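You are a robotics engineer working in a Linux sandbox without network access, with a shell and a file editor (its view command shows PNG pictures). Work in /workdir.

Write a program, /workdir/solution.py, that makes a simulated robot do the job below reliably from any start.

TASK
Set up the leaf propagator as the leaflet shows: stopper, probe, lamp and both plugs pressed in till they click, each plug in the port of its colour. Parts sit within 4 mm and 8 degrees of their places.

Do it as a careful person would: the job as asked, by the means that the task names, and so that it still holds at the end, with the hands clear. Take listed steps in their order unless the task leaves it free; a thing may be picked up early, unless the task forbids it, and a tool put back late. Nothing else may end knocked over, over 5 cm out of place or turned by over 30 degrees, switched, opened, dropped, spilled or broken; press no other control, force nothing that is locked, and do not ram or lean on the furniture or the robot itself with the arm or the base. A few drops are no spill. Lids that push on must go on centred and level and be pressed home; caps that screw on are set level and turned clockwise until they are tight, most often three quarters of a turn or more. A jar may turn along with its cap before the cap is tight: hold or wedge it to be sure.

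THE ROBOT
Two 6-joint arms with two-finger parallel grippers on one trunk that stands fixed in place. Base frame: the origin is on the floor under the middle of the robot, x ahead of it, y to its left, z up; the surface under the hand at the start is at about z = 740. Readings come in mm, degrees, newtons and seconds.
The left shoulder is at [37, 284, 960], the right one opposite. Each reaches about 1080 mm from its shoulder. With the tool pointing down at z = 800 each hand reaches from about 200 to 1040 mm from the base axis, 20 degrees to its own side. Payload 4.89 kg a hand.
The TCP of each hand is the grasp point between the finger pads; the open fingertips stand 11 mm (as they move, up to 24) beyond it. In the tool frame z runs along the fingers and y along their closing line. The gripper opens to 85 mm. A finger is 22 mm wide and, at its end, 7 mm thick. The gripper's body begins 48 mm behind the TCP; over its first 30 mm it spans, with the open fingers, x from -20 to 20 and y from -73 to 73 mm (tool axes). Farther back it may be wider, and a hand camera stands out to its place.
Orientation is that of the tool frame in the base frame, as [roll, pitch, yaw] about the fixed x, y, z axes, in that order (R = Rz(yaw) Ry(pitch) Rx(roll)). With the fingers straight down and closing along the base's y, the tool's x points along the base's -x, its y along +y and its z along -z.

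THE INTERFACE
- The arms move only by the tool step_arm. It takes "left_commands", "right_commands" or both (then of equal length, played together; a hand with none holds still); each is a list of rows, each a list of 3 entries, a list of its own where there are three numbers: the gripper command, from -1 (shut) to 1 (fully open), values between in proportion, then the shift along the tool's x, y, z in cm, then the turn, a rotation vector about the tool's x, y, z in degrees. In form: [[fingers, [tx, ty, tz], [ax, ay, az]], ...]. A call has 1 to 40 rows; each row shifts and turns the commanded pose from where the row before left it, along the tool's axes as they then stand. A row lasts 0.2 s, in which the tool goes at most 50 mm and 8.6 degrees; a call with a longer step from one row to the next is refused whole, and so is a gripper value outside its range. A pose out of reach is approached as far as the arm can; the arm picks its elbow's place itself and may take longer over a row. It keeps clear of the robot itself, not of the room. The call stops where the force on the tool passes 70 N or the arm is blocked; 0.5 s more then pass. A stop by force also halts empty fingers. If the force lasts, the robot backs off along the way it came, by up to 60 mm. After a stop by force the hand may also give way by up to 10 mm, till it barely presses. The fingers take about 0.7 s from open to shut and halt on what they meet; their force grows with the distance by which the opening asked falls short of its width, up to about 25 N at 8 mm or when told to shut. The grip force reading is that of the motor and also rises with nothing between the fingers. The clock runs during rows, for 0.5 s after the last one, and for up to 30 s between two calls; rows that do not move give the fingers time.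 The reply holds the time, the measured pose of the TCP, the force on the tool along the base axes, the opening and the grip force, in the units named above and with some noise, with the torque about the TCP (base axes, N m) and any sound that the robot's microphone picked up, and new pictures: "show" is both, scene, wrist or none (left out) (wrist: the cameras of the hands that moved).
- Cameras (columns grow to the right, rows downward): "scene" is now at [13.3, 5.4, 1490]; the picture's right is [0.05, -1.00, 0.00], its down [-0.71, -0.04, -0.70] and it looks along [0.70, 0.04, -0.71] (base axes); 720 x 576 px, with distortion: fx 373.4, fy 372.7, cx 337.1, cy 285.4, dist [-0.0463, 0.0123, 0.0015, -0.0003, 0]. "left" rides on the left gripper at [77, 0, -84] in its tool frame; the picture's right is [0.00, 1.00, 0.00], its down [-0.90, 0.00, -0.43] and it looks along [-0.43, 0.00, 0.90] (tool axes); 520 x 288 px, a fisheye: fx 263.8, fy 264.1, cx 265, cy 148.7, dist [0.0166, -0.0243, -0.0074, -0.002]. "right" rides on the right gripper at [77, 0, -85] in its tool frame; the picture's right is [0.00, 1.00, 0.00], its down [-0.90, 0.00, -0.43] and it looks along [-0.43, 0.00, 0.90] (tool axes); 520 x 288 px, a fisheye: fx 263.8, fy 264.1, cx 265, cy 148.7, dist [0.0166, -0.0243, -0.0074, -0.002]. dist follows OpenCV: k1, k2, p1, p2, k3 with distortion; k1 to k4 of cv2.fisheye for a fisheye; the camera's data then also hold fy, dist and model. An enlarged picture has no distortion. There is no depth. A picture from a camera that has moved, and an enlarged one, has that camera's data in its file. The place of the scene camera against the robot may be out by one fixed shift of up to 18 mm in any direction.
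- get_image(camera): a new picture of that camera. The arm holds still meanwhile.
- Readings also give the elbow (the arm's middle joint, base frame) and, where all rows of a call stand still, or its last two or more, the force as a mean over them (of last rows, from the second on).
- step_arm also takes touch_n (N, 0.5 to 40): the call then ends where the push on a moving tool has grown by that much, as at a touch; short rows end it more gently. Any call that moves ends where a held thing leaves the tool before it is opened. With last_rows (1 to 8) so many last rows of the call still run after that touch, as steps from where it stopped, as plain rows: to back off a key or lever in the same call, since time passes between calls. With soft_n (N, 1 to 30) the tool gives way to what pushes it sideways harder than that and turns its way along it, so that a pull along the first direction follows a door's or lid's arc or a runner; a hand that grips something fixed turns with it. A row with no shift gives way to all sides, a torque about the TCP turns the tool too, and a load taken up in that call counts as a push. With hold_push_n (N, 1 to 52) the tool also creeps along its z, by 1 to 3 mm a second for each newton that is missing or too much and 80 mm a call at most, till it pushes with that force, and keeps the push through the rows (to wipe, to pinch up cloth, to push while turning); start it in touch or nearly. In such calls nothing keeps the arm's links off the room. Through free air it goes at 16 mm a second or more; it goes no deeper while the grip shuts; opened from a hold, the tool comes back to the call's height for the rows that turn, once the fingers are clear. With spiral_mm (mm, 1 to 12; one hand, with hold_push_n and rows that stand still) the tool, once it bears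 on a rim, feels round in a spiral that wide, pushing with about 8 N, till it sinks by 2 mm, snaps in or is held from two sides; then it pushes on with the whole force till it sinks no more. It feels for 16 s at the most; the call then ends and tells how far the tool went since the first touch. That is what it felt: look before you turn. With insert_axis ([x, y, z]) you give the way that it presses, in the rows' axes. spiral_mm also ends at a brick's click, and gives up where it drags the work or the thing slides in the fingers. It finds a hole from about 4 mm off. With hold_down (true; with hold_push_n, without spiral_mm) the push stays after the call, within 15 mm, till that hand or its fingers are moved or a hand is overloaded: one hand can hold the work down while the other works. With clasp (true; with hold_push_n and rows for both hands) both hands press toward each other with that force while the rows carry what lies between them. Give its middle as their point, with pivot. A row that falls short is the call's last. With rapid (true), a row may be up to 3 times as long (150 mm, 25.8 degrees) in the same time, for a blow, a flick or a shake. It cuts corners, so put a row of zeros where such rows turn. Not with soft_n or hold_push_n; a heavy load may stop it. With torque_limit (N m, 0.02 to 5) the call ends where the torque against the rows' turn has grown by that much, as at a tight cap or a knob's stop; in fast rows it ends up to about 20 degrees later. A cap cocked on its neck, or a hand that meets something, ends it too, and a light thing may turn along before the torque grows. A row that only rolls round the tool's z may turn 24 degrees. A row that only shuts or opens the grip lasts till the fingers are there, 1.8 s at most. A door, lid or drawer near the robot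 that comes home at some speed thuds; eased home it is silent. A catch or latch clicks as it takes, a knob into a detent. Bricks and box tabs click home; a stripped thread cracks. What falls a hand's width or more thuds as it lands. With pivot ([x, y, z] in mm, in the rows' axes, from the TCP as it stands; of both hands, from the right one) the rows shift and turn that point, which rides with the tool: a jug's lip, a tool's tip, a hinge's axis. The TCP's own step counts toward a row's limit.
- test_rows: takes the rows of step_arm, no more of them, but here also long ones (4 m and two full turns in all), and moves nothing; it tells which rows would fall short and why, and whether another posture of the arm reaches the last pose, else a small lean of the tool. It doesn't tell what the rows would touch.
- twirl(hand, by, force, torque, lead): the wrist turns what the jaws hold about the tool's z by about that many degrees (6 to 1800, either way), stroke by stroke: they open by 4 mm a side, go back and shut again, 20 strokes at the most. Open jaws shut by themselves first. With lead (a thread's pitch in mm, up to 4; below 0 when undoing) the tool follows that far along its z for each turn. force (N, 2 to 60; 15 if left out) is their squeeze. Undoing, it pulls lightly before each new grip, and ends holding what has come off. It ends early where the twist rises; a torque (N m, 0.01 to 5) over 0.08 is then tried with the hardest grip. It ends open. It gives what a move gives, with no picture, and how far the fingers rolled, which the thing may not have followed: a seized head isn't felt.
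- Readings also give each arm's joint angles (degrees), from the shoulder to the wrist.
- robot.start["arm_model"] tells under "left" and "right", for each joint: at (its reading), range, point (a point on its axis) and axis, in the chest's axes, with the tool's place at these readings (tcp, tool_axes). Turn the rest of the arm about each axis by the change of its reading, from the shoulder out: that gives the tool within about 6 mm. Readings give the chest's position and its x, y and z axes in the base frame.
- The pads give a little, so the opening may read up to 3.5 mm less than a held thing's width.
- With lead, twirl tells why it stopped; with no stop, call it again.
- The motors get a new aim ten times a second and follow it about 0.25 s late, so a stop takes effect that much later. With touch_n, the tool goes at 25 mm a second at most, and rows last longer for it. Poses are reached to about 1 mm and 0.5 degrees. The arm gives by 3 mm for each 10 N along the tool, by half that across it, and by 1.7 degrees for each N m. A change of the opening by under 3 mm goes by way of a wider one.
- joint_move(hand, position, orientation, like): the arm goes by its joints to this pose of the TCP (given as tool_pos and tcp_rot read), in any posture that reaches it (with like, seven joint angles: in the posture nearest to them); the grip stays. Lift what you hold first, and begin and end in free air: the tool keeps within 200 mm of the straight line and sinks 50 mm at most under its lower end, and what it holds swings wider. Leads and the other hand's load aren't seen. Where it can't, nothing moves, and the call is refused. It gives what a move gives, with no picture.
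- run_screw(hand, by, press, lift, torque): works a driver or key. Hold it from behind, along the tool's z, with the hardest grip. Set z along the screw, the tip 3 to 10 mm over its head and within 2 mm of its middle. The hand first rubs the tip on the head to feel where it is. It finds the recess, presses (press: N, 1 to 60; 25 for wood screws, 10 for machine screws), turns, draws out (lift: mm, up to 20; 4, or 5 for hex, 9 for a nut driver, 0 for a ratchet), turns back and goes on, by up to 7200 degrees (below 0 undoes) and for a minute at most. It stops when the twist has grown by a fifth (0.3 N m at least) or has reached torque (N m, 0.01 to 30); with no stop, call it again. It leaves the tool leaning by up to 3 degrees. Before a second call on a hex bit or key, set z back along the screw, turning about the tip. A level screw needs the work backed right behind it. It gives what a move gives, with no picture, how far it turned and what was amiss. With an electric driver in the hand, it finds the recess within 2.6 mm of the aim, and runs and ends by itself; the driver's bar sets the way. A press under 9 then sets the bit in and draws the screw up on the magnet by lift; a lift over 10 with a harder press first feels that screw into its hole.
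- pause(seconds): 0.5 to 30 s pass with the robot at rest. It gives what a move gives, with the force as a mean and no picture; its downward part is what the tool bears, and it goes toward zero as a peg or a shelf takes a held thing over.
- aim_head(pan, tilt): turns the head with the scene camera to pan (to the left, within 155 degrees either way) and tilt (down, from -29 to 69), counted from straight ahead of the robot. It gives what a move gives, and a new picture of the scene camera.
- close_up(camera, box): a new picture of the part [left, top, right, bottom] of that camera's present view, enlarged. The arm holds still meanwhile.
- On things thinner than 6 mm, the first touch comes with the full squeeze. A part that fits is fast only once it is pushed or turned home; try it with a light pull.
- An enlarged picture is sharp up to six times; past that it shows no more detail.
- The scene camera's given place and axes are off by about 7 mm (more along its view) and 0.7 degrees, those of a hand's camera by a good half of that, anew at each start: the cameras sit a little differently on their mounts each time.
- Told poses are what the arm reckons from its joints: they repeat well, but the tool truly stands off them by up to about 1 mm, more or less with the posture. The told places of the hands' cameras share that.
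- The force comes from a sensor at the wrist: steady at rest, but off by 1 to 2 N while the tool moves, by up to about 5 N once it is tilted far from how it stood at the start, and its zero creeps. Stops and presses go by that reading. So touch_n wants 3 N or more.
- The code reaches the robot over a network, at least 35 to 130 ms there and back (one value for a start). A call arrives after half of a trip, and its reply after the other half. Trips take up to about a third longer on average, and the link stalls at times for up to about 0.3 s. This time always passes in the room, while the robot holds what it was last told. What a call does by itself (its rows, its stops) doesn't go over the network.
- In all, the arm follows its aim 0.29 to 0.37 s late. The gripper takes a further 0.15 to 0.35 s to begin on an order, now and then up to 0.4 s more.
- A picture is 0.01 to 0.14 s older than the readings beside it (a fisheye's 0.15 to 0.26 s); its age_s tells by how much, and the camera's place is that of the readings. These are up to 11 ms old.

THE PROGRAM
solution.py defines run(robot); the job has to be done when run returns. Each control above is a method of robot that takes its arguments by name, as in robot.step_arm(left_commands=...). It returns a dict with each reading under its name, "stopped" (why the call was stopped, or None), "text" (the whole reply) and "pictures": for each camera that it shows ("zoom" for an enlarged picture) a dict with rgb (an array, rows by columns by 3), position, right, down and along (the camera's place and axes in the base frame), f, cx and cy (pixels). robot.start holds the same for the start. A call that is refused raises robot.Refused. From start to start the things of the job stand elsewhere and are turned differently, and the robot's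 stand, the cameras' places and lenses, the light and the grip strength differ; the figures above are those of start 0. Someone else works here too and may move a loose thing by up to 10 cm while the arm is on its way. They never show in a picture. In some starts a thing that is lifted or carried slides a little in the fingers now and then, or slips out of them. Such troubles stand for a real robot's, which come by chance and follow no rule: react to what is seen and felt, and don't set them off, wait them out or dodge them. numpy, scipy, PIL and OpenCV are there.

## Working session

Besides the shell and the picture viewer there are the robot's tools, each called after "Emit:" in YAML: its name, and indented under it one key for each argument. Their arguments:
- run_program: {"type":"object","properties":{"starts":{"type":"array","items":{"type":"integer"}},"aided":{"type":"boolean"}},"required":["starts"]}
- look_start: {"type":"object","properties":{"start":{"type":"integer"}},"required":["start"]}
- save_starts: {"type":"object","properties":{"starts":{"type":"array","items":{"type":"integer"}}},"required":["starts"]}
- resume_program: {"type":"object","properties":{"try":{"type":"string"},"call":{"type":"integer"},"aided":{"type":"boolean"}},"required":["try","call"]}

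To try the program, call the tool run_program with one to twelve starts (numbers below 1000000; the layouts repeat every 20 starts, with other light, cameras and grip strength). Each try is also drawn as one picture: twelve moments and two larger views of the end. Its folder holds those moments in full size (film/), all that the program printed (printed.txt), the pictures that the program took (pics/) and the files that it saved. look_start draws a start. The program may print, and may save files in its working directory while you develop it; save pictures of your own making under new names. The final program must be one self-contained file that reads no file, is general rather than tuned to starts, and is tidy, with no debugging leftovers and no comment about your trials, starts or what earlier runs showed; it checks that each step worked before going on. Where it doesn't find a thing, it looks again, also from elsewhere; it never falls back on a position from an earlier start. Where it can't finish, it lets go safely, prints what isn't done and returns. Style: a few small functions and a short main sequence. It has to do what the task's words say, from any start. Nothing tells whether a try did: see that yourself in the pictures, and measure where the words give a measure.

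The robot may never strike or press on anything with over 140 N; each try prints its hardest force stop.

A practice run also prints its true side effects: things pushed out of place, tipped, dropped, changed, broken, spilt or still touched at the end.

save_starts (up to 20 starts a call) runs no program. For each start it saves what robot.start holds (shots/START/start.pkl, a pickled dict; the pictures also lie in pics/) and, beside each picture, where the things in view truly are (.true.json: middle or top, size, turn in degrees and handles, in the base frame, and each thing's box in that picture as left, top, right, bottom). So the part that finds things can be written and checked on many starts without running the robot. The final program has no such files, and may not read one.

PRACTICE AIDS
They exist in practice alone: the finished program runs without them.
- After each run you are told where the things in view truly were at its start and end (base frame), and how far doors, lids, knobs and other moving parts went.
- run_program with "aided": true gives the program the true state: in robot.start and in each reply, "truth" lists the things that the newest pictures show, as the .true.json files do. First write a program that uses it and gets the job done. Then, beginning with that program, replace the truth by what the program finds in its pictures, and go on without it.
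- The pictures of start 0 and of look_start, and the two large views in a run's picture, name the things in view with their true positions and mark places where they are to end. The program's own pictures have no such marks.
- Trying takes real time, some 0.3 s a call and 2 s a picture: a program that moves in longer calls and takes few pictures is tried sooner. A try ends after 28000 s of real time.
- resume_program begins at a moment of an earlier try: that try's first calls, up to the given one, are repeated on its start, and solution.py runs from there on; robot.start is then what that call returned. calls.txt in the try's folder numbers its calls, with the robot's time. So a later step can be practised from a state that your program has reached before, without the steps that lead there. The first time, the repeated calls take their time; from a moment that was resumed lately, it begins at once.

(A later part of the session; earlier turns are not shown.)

View /tmp/a.png

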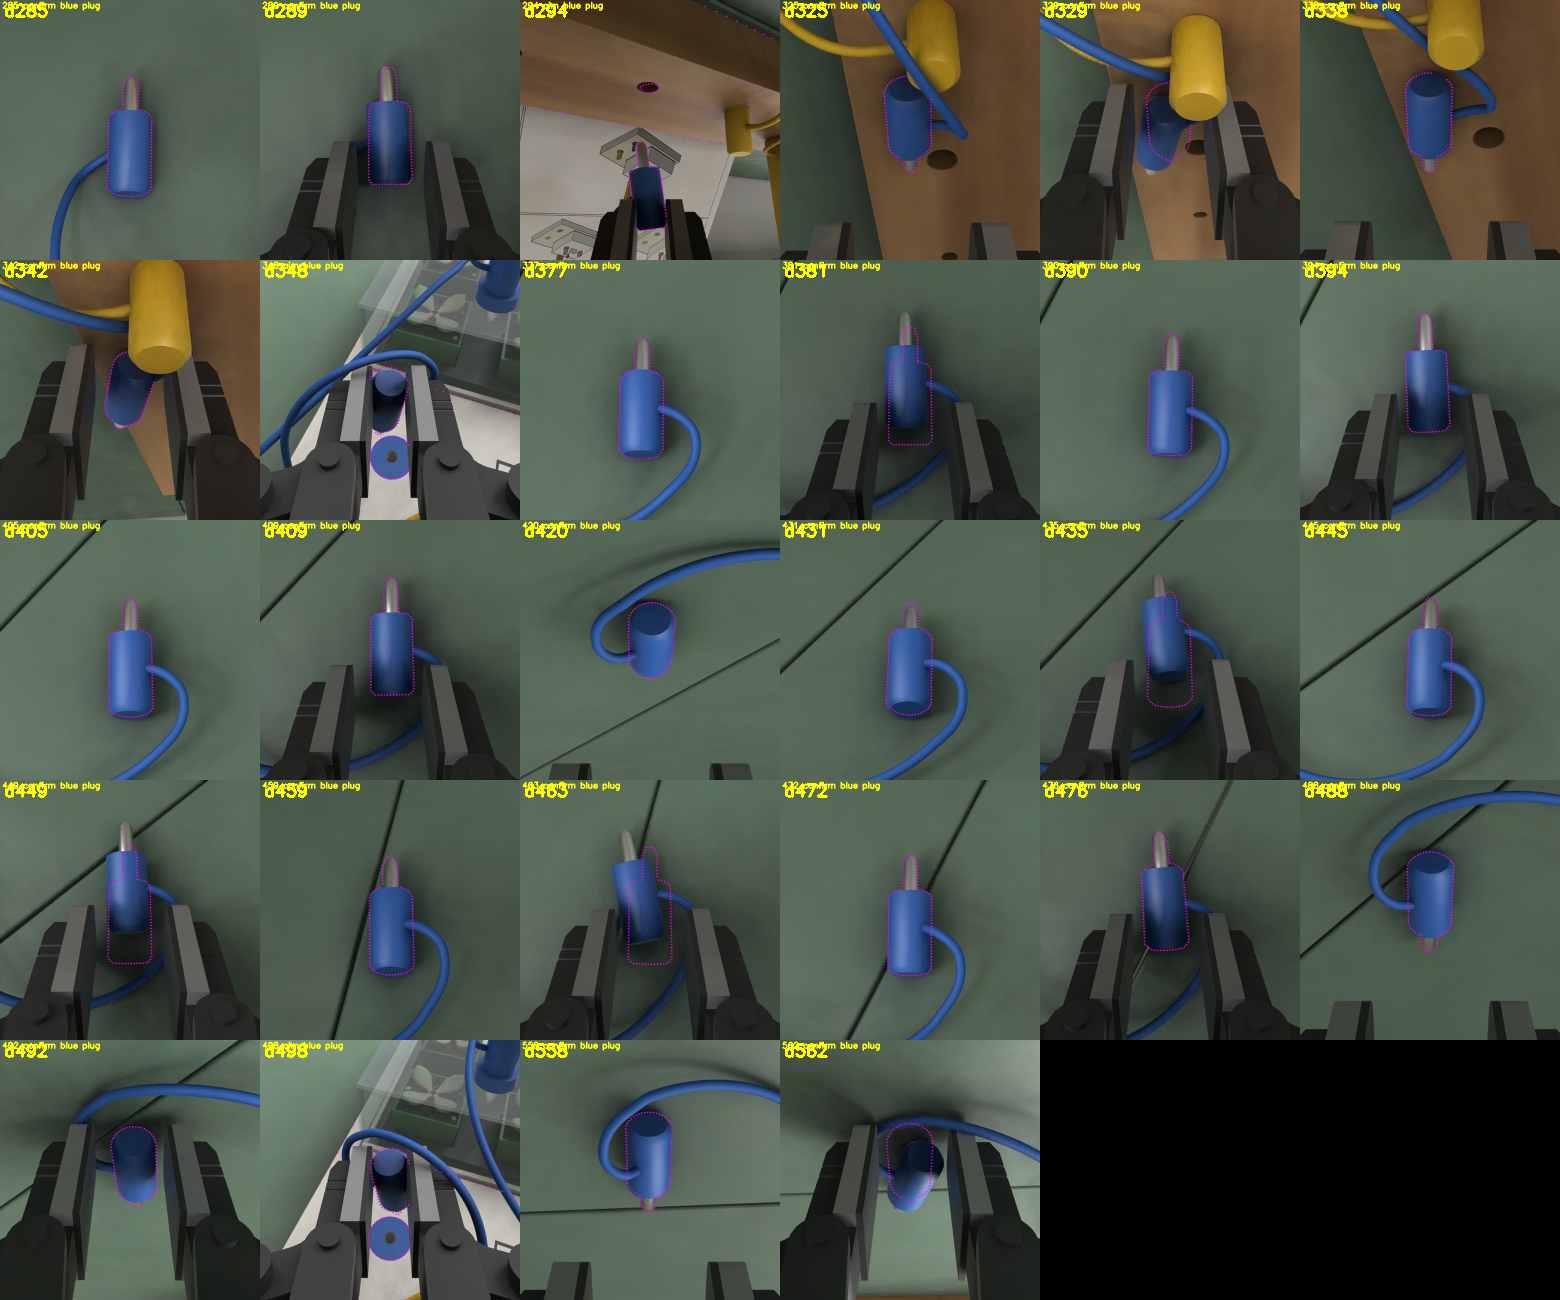

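```bash
cd /workdir/runs; ls | tr '\n' ' '; echo; for r in $(ls); do if [ -f $r/solution.py ] && ! grep -q too_short $r/solution.py; then f=$(ls $r/log.txt $r/printed.txt 2>/dev/null | head -1); if grep -q 'aim probe' $f; then echo == $r; grep -E 'aim probe|see blue plug|install (probe|lamp|blue)' $f | cut -c1-170 | head -7; fi; fi; done | head -90
```

```text
002_start1 003_start8 005_start8 006_start0 006_start1 006_start2 006_start3 006_start4 006_start5 006_start6 006_start7 006_start8 006_start9 007_start12 008_start12 009_start12 010_start10 010_start11 010_start13 010_start14 010_start15 010_start16 010_start17 010_start18 010_start19 010_start32 010_start6 011_start13 012_start13 013_start13 014_start4 014_start7 015_start4 016_start4 017_start0 017_start13 018_start13 019_start1 019_start12 019_start15 019_start18 019_start3 019_start8 021_start1 021_start11 021_start12 021_start18 021_start3 021_start4 021_start6 021_start8 022_start3 023_start102 023_start105 023_start107 023_start109 023_start110 023_start114 024_start0 025_start120 025_start121 025_start123 025_start124 025_start126 025_start127 026_start121 027_start128 027_start131 027_start132 027_start133 027_start135 027_start143 
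== 017_start0
[41 193s] see blue plug True 0.90 [ 787.3 -384.   772.2] yaw -156.3 tilt 0.3 true [787.0, -385.0, 779.0] yaw -67.0 tilt 0 err [ 0.3  1.  -0.3]
[205 752s] === install probe
[241 900s] aim probe 0.67 held moved [2.8 0.1 6.9] [-0. 11.  0.] holder 0.69 moved [-0.1 -0.5  0.1] true [736.0, -19.0, 877.0] yaw 162.0 tilt 3 err [-4.7  5.1 -4.1]
[262 1129s] aim probe 0.74 held moved [ 1.2 -0.1  1.4] [-0.   0.5  0.1] holder 0.62 moved [-1.1 -0.5 -0.1] true [735.0, -21.0, 875.0] yaw 104.0 tilt 3 err [ 0.8  1.7 -0.7
[267 1208s] === install lamp
== 017_start13
[37 188s] see blue plug False 0.02 [ 638.6 -362.7  748.2] yaw -146.5 tilt 92.5 true [695.0, -340.0, 779.0] yaw -89.0 tilt 0 err [-62.4 -25.2 -31.1]
[39 194s] see blue plug True 0.85 [ 694.8 -338.6  772.4] yaw 179.5 tilt 1.0 true [695.0, -340.0, 779.0] yaw -89.0 tilt 0 err [-0.3  1.3 -0.1]
[41 200s] see blue plug True 0.85 [ 694.7 -338.7  772.5] yaw 179.3 tilt 0.4 true [695.0, -340.0, 779.0] yaw -89.0 tilt 0 err [-0.3  1.3 -0. ]
[220 828s] === install probe
[237 894s] aim probe 0.75 held moved [-5.6 -0.1  0.5] [  0.1 -10.7   0.1] holder 0.90 moved [-0.7  0.   0.1] true [589.0, 28.0, 875.0] yaw -168.0 tilt 13 err [-1.7  3.  -
[242 1005s] === install lamp
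[263 1119s] === install blue plug
== 018_start13
[220 0s] === install probe
[225 9s] see blue plug True 0.96 [ 694.4 -338.8  772.5] yaw -178.6 tilt 0.2 true [695.0, -340.0, 779.0] yaw -89.0 tilt 0 err [-0.6  1.3 -0. ]
[287 304s] aim probe 0.78 held moved [-0.1  0.6  0.1] [-0.4 -0.3  0.4] holder 0.72 moved [-1.   1.2 -0.1] true [583.0, 29.0, 888.0] yaw -77.0 tilt 4 err [0.3 2.8 0.4]
[292 343s] === install lamp
[313 425s] === install blue plug
[316 431s] see blue plug True 0.92 [ 697.8 -275.9  772.4] yaw 114.0 tilt 0.5 true [698.0, -277.0, 779.0] yaw -148.0 tilt 0 err [-0.1  1.2 -0.1]
== 019_start15
[37 128s] see blue plug True 0.86 [ 640.3 -406.8  772.1] yaw 178.3 tilt 0.9 true [641.0, -407.0, 779.0] yaw -95.0 tilt 0 err [-0.6  0.1 -0.4]
[198 574s] === install probe
[203 586s] see blue plug True 0.94 [ 640.1 -407.1  772.1] yaw -178.1 tilt 0.6 true [641.0, -407.0, 779.0] yaw -95.0 tilt 0 err [-0.8 -0.1 -0.4]
[254 749s] aim probe 0.66 held moved [-0.3  0.1 -0.4] [-0.   0.4 -0. ] holder 0.87 moved [-0.2 -0.3 -0. ] true [586.0, 30.0, 892.0] yaw -13.0 tilt 1 err [ 0.1  0.9 -1.3]
[259 789s] === install lamp
[279 879s] === install blue plug
[282 886s] see blue plug False 0.00 [ 645.4 -347.4  772.5] yaw -174.7 tilt 0.5 true [571.0, -169.0, 747.0] yaw -34.0 tilt 90 err [  74.4 -178.4   32. ]
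== 019_start3
[37 149s] see blue plug True 0.80 [ 831.8 -116.2  747. ] yaw 76.5 tilt 71.7 true [832.0, -122.0, 747.0] yaw 8.0 tilt 90 err [-1.6 -0.3  2. ]
[195 623s] === install probe
[230 768s] aim probe 0.71 held moved [0.2 0.1 0. ] [-0.   0.1  0. ] holder 0.62 moved [-0.1 -0.4 -0.1] true [636.0, -70.0, 890.0] yaw -121.0 tilt 1 err [0.1 1.1 0. ]
[235 800s] === install lamp
[256 882s] === install blue plug
[259 889s] see blue plug True 0.86 [ 820.8 -138.9  747. ] yaw 80.6 tilt 90.2 true [822.0, -132.0, 747.0] yaw 171.0 tilt 90 err [-0.2 -0.5  0. ]
[276 959s] see blue plug True 0.89 [ 829.4 -141.1  747. ] yaw -68.0 tilt 88.1 true [827.0, -135.0, 747.0] yaw -160.0 tilt 90 err [ 0.  -0.   0.2]
```

```bash
cd /workdir/dev; wc -l *.py | tail -40; cat a_geom.py b_see.py
```

```text
   150 a_geom.py
   244 b_see.py
   193 c_arm.py
   221 d_parts.py
    96 debug.py
    36 e1.py
    28 e2.py
    30 e3.py
   234 e_bench.py
   329 f_job.py
    56 lib.py
    48 m1.py
    55 m2.py
    21 m3.py
    16 m4.py
    17 pics.py
    10 rep.py
    12 sheet.py
    23 t1.py
    20 t10.py
    19 t11.py
    10 t12.py
    19 t13.py
    36 t2.py
    17 t3.py
    30 t4.py
    11 t5.py
     9 t6.py
    20 t7.py
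    13 t8.py
     9 t9.py
     6 v1.py
    41 x0.py
  2079 total
"""Sets up the leaf propagator: grid, cells, dome, stopper, probe, lamp and plugs, in the leaflet's order.

Lengths are in mm and angles in degrees. A pose is a 4 x 4 matrix in the robot's base frame.
"""
from contextlib import suppress
from copy import copy
from dataclasses import dataclass
from functools import cache, cached_property
from itertools import chain, product

import cv2
import numpy as np
from scipy.ndimage import gaussian_filter1d
from scipy.optimize import least_squares
from scipy.spatial import ConvexHull
from scipy.spatial.transform import Rotation

TABLE = 740.0
UP = np.array([0.0, 0.0, 1.0])
DOWN = np.diag([-1.0, 1.0, -1.0, 1.0])
RANDOM = np.random.default_rng(1)


class Trouble(Exception):
    """A step did not go as it should."""


def first(item):
    return item[0]


def second(item):
    return item[1]


def ranked(scored):
    return sorted(scored, key=first, reverse=True)


# ---------------------------------------------------------------- geometry

def pose(position, rotation=np.eye(3)):
    result = np.eye(4)
    result[:3, :3], result[:3, 3] = rotation, position
    return result


def shift(x=0.0, y=0.0, z=0.0):
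    return pose([x, y, z])


def turn(axis, angle):
    return pose(0, Rotation.from_euler(axis, angle, degrees=True).as_matrix())


def nudge(six):
    """The pose made of a shift and a rotation vector."""
    return pose(six[:3], cv2.Rodrigues(np.radians(six[3:]))[0])


def inv(T):
    return np.linalg.inv(T)


def apply(T, points):
    return np.asarray(points, float) @ T[:3, :3].T + T[:3, 3]


def unit(v):
    return v / (np.linalg.norm(v, axis=-1, keepdims=True) + 1e-12)


def gap(A, B):
    return np.linalg.norm(A[:3, 3] - B[:3, 3])


def angle(a, b):
    return np.degrees(np.arccos(np.clip(unit(a) @ unit(b), -1, 1)))


def heading(v):
    return np.degrees(np.arctan2(v[1], v[0]))


def rect(w, h, z, x=0.0, y=0.0):
    return np.array([[x + a * w / 2, y + b * h / 2, z] for a, b in product((-1, 1), repeat=2)])


def disc(diameter, z, x=0.0, y=0.0):
    a = np.linspace(0, 2 * np.pi, 48, endpoint=False)
    return np.c_[x + diameter / 2 * np.cos(a), y + diameter / 2 * np.sin(a), np.full(48, z)]


def solid(*faces):
    return np.vstack(faces)


def is_solid(points):
    return np.linalg.matrix_rank(points - points[0], 0.01) == 3


def surface(points, count):
    """Points spread evenly over a convex solid, each with its outward normal times its share of the area."""
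    hull = ConvexHull(points)
    a, b, c = points[hull.simplices].transpose(1, 0, 2)
    areas = np.cumsum(np.linalg.norm(np.cross(b - a, c - a), axis=1) / 2)
    k = np.searchsorted(areas, (np.arange(count) + 0.5) / count * areas[-1])
    u, v = (np.arange(count)[:, None] * [0.7549, 0.5698] % 1).T[..., None]
    return a[k] + np.sqrt(u) * ((b - a)[k] + v * (c - b)[k]), hull.equations[k, :3] * areas[-1] / count


def box(xs, ys, zs):
    """A box as the pose of its middle and its half sizes."""
    low, high = np.sort([xs, ys, zs]).T
    return pose((low + high) / 2), (high - low) / 2


def corners(boxes):
    return np.vstack([apply(middle, half * np.array(list(product((-1, 1), repeat=3)))) for middle, half in boxes])


def bevelled(piece, bevel):
    middle, half = piece
    return corners([(middle, half - bevel * (1 - axis)) for axis in np.eye(3)])


def placed(T, boxes):
    return [(T @ middle, half) for middle, half in boxes]


def distance(points, boxes):
    """How far each point is from the nearest box; below zero inside one."""
    nearest = np.full(len(points), np.inf)
    for middle, half in boxes:
        out = np.abs((points - middle[:3, 3]) @ middle[:3, :3]) - half
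        nearest = np.minimum(nearest, np.linalg.norm(np.maximum(out, 0), axis=1) + np.minimum(out.max(1), 0))
    return nearest


def hidden(eye, points, boxes):
    """Which points a box hides from the eye."""
    result = np.zeros(len(points), bool)
    for middle, half in boxes:
        start, ends = apply(inv(middle), eye), apply(inv(middle), points)
        cuts = (np.array([[-half], [half]]) - start) / (ends - start + 1e-9)
        enter, leave = cuts.min(0).max(1), cuts.max(0).min(1)
        result |= (enter < leave) & (enter < 0.985) & (leave > 0)
    return result


# ---------------------------------------------------------------- pictures

def ramp(value, low, high):
    return np.clip((value - low) / (high - low), 0, 1)


class View:
    """An enlarged picture of a ball in the room, the pose of its camera and the boxes that block its sight."""

    def __init__(self, picture, camera, centre, radius, covers=(), cast=None):
        self.rgb = picture["rgb"].astype(np.float32)
        self.f, self.middle = picture["f"], np.array([picture["cx"], picture["cy"]])
        self.pose, self.centre, self.radius, self.covers = camera, np.asarray(centre, float), radius, list(covers)
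        r, g, b = np.log(cv2.GaussianBlur(self.rgb, (0, 0), 0.7) + 10).transpose(2, 0, 1)
        self.warm, self.green, self.light = r - b, g - (r + b) / 2, (r + g + b) / 3
        plain = (np.abs(self.warm) < 0.4) & (self.green < 0.3)
        self.table = plain & (self.green >= np.percentile(self.green[plain], 80)) if plain.any() else ~plain
        self.cast = cast or (np.clip(np.median(self.warm[self.table]), -0.2, 0.2), np.clip(np.median(self.green[self.table]), 0.04, 0.2))

    def behind(self, boxes):
        """The same view with more boxes in its way."""
        view = copy(self)
        view.colours, view.covers = self.colours, self.covers + boxes
        return view

    def ignoring(self, boxes):
        """The same view without what lies in line with the boxes."""
        eye = self.pose[:3, 3]
        return self.behind([(pose(eye + (middle[:3, 3] - eye) / 10, middle[:3, :3]), half / 10) for middle, half in boxes])

    def on_level(self, uv, z):
        """Where the rays of pixels meet the height z."""
        rays = np.c_[(np.atleast_2d(uv) - self.middle) / self.f, np.ones(len(np.atleast_2d(uv)))] @ self.pose[:3, :3].T
        return self.pose[:3, 3] + rays * (z - self.pose[2, 3]) / np.minimum(rays[:, 2:], -1e-3)

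    def pixels(self, T, points):
        """The pixels of points whose frame has the pose T in the camera's frame."""
        q = apply(T, points)
        return q[..., :2] / np.maximum(q[..., 2:], 1) * self.f + self.middle

    def project(self, points):
        return self.pixels(inv(self.pose), points)

    def inside(self, uv, border=2):
        return ((uv > border) & (uv < np.array(self.rgb.shape[1::-1]) - 1 - border)).all(-1)

    @cached_property
    def colours(self):
        """How much each pixel has of each colour, judged against the green of the table."""
        warm, green, light = self.warm - self.cast[0], self.green - self.cast[1], self.light - np.median(self.light[self.table])
        cool = ramp(np.abs(warm), 0.45, 0.3)
        grey = ramp(green, -0.05, -0.1) * cool
        return {"grey": grey, "white": grey * ramp(light, 0.1, 0.4), "black": grey * ramp(light, 0.3, 0.0),
                "table": ramp(green, -0.1, -0.05) * ramp(green, 0.25, 0.12) * cool,
                "pot": ramp(green, 0.06, 0.2) * cool,
                "print": ramp(cv2.blur(np.abs(light - cv2.GaussianBlur(light, (0, 0), 2)), (15, 15)), 0.008, 0.02) * grey,
                "dark": -light / 0.7, "bright": light / 0.5 + 0.2,
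                "wood": ramp(warm, 0.3, 0.45) * ramp(green, 0.12, 0.02) * ramp(green, -0.35, -0.25),
                "yellow": ramp(warm, 0.4, 0.6) * ramp(green + light / 10, -0.05, 0.03),
                "red": ramp(warm, 0.2, 0.4) * ramp(green, -0.22, -0.35), "blue": ramp(warm, -0.25, -0.55)}


def sample(image, uv):
    return cv2.remap(image, uv.astype(np.float32), None, cv2.INTER_LINEAR)


def search(view, marks, z, period, count=1):
    """The best scores and level poses for a pattern of coloured patches (colour, x, y, w, h, weight)."""
    centre, span = view.on_level(view.project(view.centre), z)[0], view.radius
    reach = max(np.hypot(abs(x) + w / 2, abs(y) + h / 2) for _, x, y, w, h, _ in marks)
    step = max(reach / 50, span / 200, 0.8)
    n, pad = int(span * 1.2 / step), int(reach / step) + 1
    axis = np.arange(-n - pad, n + pad + 1) * step
    plane = np.stack([*np.meshgrid(axis, axis), np.zeros((len(axis),) * 2)], -1).astype(np.float32)
    outside = np.hypot(*np.meshgrid(axis[pad:-pad], axis[pad:-pad])) > span * 1.2
    found = []
    for yaw in np.arange(*period, np.clip(np.degrees(2.5 * step / reach), 3, 10)):
        T = shift(*centre[:2], z) @ turn("z", yaw)
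        uv = view.pixels(inv(view.pose) @ T, plane)
        layers = {c: sample(view.colours[c], uv).clip(0, 1) for c in {mark[0] for mark in marks}}
        score = np.where(outside, -99.0, 0.0)
        for colour, x, y, w, h, weight in marks:
            mean = cv2.blur(layers[colour], (int(w / step) // 2 * 2 + 1, int(h / step) // 2 * 2 + 1))
            i, j = pad + round(y / step), pad + round(x / step)
            mean = mean[i:i + 2 * n + 1, j:j + 2 * n + 1]
            score += abs(weight) * np.log(0.02 + (mean if weight > 0 else 1 - mean))
        for _ in range(count):
            i, j = np.unravel_index(score.argmax(), score.shape)
            found.append((score[i, j], T @ shift((j - n) * step, (i - n) * step)))
            cv2.circle(score, (int(j), int(i)), pad, -99.0, -1)
    best, full = [], sum(abs(mark[5]) for mark in marks)
    for score, T in ranked(found):
        if len(best) < count and all(gap(T, other) > reach * 0.8 for _, other in best):
            best.append((np.exp(score / full), T))
    return best


def blobs(mask, thickness, most):
    """The middles of the largest patches of a mask that are thick enough and have no more than the given area."""
    kernel = cv2.getStructuringElement(cv2.MORPH_ELLIPSE, (int(thickness / 2) * 2 + 1,) * 2)
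    _, _, stats, middles = cv2.connectedComponentsWithStats(cv2.morphologyEx(mask.astype(np.uint8), cv2.MORPH_OPEN, kernel))
    areas = stats[1:, cv2.CC_STAT_AREA]
    return [middles[k + 1] for k in np.argsort(-areas) if most / 20 < areas[k] < most][:3]


def hunt(view, part, floor, known):
    """Poses in which the part, resting on the floor in any attitude, covers a patch of its colour that no known shape explains."""
    scale = view.f / apply(inv(view.pose), view.centre)[2]
    gains = {colour: 2 * view.colours[colour] - 1 for colour, _, _ in part.coat}
    for points, colour in known:
        if colour in gains and apply(inv(view.pose), points)[:, 2].min() > 20:
            rim = cv2.convexHull(view.project(points).astype(np.int32))
            cv2.polylines(cv2.fillConvexPoly(gains[colour], rim, 0.0), [rim], True, 0.0, int(4 * scale) + 1)
    colour, coated, normals = part.coat[0]
    middle, eye = coated.mean(0), view.pose[:3, 3]
    feet, area = part.feet, np.linalg.norm(normals, axis=1).sum() / 4

    def judge(turns, places):
        R = turns.as_matrix()
        points = (feet - middle) @ R.transpose(0, 2, 1) + places[:, None]
        heights = floor(points)
        in_hole = (R[:, 2, 2, None] > 0.95) & (feet[:, 2] < 0) & (heights > TABLE + 20)
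        places[:, 2] += np.where(in_hole, -np.inf, heights - points[..., 2]).max(1)
        score = 0
        for colour, points, normals in part.coat:
            rays = (points - middle) @ R.transpose(0, 2, 1) + (places - eye)[:, None]
            facing = np.maximum(-np.einsum("ijk,ijk->ij", normals @ R.transpose(0, 2, 1), rays), 0) / (rays ** 2).sum(2) ** 1.5
            score += (facing * sample(gains[colour], view.project(rays + eye))).sum(1) * (view.f / scale) ** 2 / area
        return score

    found = []
    for pixel in blobs(gains[colour] > 0, 6 * scale, 5 * area * scale ** 2):
        spots = np.vstack([view.on_level(pixel, TABLE + z) for z in range(2, 190, 3)])
        spots = spots[(np.abs(spots[:, 2] - floor(spots) - part.size * 0.7) < part.size * 0.7) & ~hidden(eye, spots, view.covers)]
        if not len(spots):
            continue
        places, kinds = RANDOM.choice(spots, 1200), np.arange(1200) % len(part.rests)
        turns = Rotation.from_rotvec(RANDOM.uniform(0, 2 * np.pi, (1200, 1)) * UP) * Rotation.from_matrix(np.array(part.rests)[kinds, :3, :3])
        best = np.lexsort((-judge(turns, places), kinds)).reshape(len(part.rests), -1).T.ravel()[:40]
        turns, places = turns[best], places[best]
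        ups = np.repeat(turns.as_matrix()[:, 2], 10, 0)
        for spread in np.geomspace(1, 0.1, 16):
            steps = RANDOM.normal(0, spread, (40, 10, 6)) * (RANDOM.random((40, 10, 6)) < 0.5) * (np.arange(10) > 0)[:, None]
            parents = np.repeat(np.arange(40), 10)
            turns = Rotation.from_rotvec(steps.reshape(-1, 6)[:, 3:] * 0.25) * turns[parents]
            places = places[parents] + steps.reshape(-1, 6)[:, :3] * (2 + part.size / 10)
            scores = judge(turns, places) + 3 * ((turns.as_matrix()[:, 2] * ups).sum(1) - 1)
            best = scores.reshape(40, 10).argmax(1) + np.arange(40) * 10
            turns, places, scores = turns[best], places[best], scores[best]
        distinct = []
        for k in np.argsort(-scores):
            T = pose(places[k], turns[k].as_matrix()) @ pose(-middle)
            if scores[k] > 0.1 and all(angle(T[:3, 2], other[:3, 2]) > 10 or gap(T, other) > part.size / 2 for other in distinct):
                distinct.append(T)
        found += distinct[:7]
    return found


def outline(view, T, shapes):
    """Points on the visible outlines of convex shapes, their outward normals in the picture and their colours."""
    hulls = []
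    for points, _ in shapes:
        order = cv2.convexHull(view.pixels(T, points).astype(np.float32), returnPoints=False)[:, 0]
        hulls.append((points[order], view.pixels(T, points[order]), is_solid(points)))
    points, normals, colours = [], [], []
    for (rim, uv, thick), (_, colour) in zip(hulls, shapes):
        sides, spans = np.roll(uv, -1, 0) - uv, np.roll(rim, -1, 0) - rim
        ends = np.r_[0, np.cumsum(np.linalg.norm(sides, axis=1))]
        count = int(np.clip(ends[-1] / 6, 16, 100))
        k, part = np.divmod(np.interp((np.arange(count) + 0.5) / count * ends[-1], ends, np.arange(len(ends))), 1)
        k = k.astype(int)
        at = rim[k] + spans[k] * part[:, None]
        pixels = view.pixels(T, at)
        keep = view.inside(pixels) & ~hidden(view.pose[:3, 3], apply(view.pose @ T, at), view.covers) & (thick or inv(T)[2, 3] > rim[0, 2])
        for _, other, other_thick in hulls:
            if thick and other_thick and other is not uv:
                edge = unit(np.roll(other, -1, 0) - other)[:, ::-1] * [1, -1]
                keep &= ((pixels[:, None] - other) * edge).sum(2).max(1) > 1
        points.append(at[keep])
        normals.append((unit(sides)[:, ::-1] * [1, -1])[k[keep]])
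        colours += [colour] * keep.sum()
    return np.vstack(points), np.vstack(normals), np.array(colours)


def edges(view, T, shapes, reach):
    """Outline points, their normals, the edge pixel that matches each, whether there is one, and pixels per mm."""
    points, normals, colours = outline(view, T, shapes)
    if not len(points):
        return points, normals, normals, np.zeros(0, bool), 1.0
    uv, scale = view.pixels(T, points), view.f / apply(T, points)[:, 2].mean()
    reach, lag = max(reach * scale, 2.0), int(max(5, 1.5 * scale))
    steps = np.arange(-reach - (lag + 1) / 2, reach + (lag + 1.1) / 2, 0.5)
    lines = uv[:, None] + steps[:, None] * normals[:, None]
    across = normals[:, None, ::-1] * [1, -1]
    profile = sum(sample(view.rgb, lines + k * across) for k in (-1, 0, 1)) / 3
    slope = 2 * np.linalg.norm(gaussian_filter1d(profile, 1.5, axis=1, order=1), axis=2)
    gate = np.ones_like(slope)
    for colour in set(colours) - {"any"}:
        share = sample(view.colours[colour.lstrip("-")], lines[colours == colour])
        drop = np.roll(share, lag, 1) - np.roll(share, -lag, 1)
        gate[colours == colour] = ramp(-drop if colour[0] == "-" else drop, 0.1, 0.4)
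    peak = (slope >= np.roll(slope, 1, 1)) & (slope > np.roll(slope, -1, 1)) & (np.abs(steps) <= reach)
    worth = peak * gate * np.sqrt(slope) * (slope > 3) * np.exp(-0.7 * (steps / reach) ** 2) * view.inside(lines, 1)
    rows, k = np.arange(len(uv)), np.clip(worth.argmax(1), 1, len(steps) - 2)
    before, top, after = slope[rows, k - 1], slope[rows, k], slope[rows, k + 1]
    offset = steps[k] + 0.25 * np.clip((after - before) / np.maximum(2 * top - before - after, 1e-6), -1, 1)
    return points, normals, uv + offset[:, None] * normals, worth[rows, k] > 0.5, scale


def align(sights, sigma, reach):
    """Fits unknowns x, with spreads sigma, so that outlines lie on edges.

    A sight is (view, shapes, place), where place(x) is the pose of the shapes in the camera's frame.
    Returns x and, for each sight, the share of its outline that then lies on an edge.
    """
    sigma, x = np.r_[sigma, 0.3], np.zeros(len(sigma) + 1)  # the last unknown is how much all outlines swell
    for width in np.geomspace(reach, 0.6, 3 + int(np.log2(reach + 1))):
        matches = [edges(view, place(x[:-1]), shapes, width) for view, shapes, place in sights]

        def misses(x):
            return [((view.pixels(place(x[:-1]), points) - uv) * normals).sum(1) + x[-1] * scale
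                    for (view, _, place), (points, normals, uv, _, scale) in zip(sights, matches)]

        base = np.concatenate(misses(x))
        slopes = np.array([np.concatenate(misses(x + 0.01 * e)) - base for e in np.eye(len(x))]).T / 0.01
        loose = np.concatenate([np.full(len(ok), max(width * scale / 3, 0.5)) for *_, ok, scale in matches])
        trust = np.concatenate([ok * min(1, 25 / (len(ok) + 1)) / (0.3 + 0.15 * scale) ** 2 for *_, ok, scale in matches])
        step = np.zeros(len(x))
        for _ in range(8):
            weight = trust / (1 + ((base + slopes @ step) / loose) ** 2) ** 2
            step = -np.linalg.solve(slopes.T * weight @ slopes + np.diag(sigma ** -2), slopes.T * weight @ base + x / sigma ** 2)
        x = x + step
    x[-1] = np.clip(x[-1], -0.3, 0.3)
    return x[:-1], [(ok & (np.abs(miss) < 0.8 + 0.2 * scale)).sum() / max(len(ok), 20)
                    for miss, (*_, ok, scale) in zip(misses(x), matches)]


def fit(views, shapes, T, sigma, reach, pivot=np.eye(4)):
    """The pose near T at which the shapes fit the views, and how well they fit. Sigma holds for the pivot, a pose in T's frame."""
    back = inv(pivot)
    x, shares = align([(view, shapes, lambda x, near=inv(view.pose) @ T @ pivot: near @ nudge(x) @ back) for view in views], sigma, reach)
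    return T @ pivot @ nudge(x) @ back, np.mean(shares)
```

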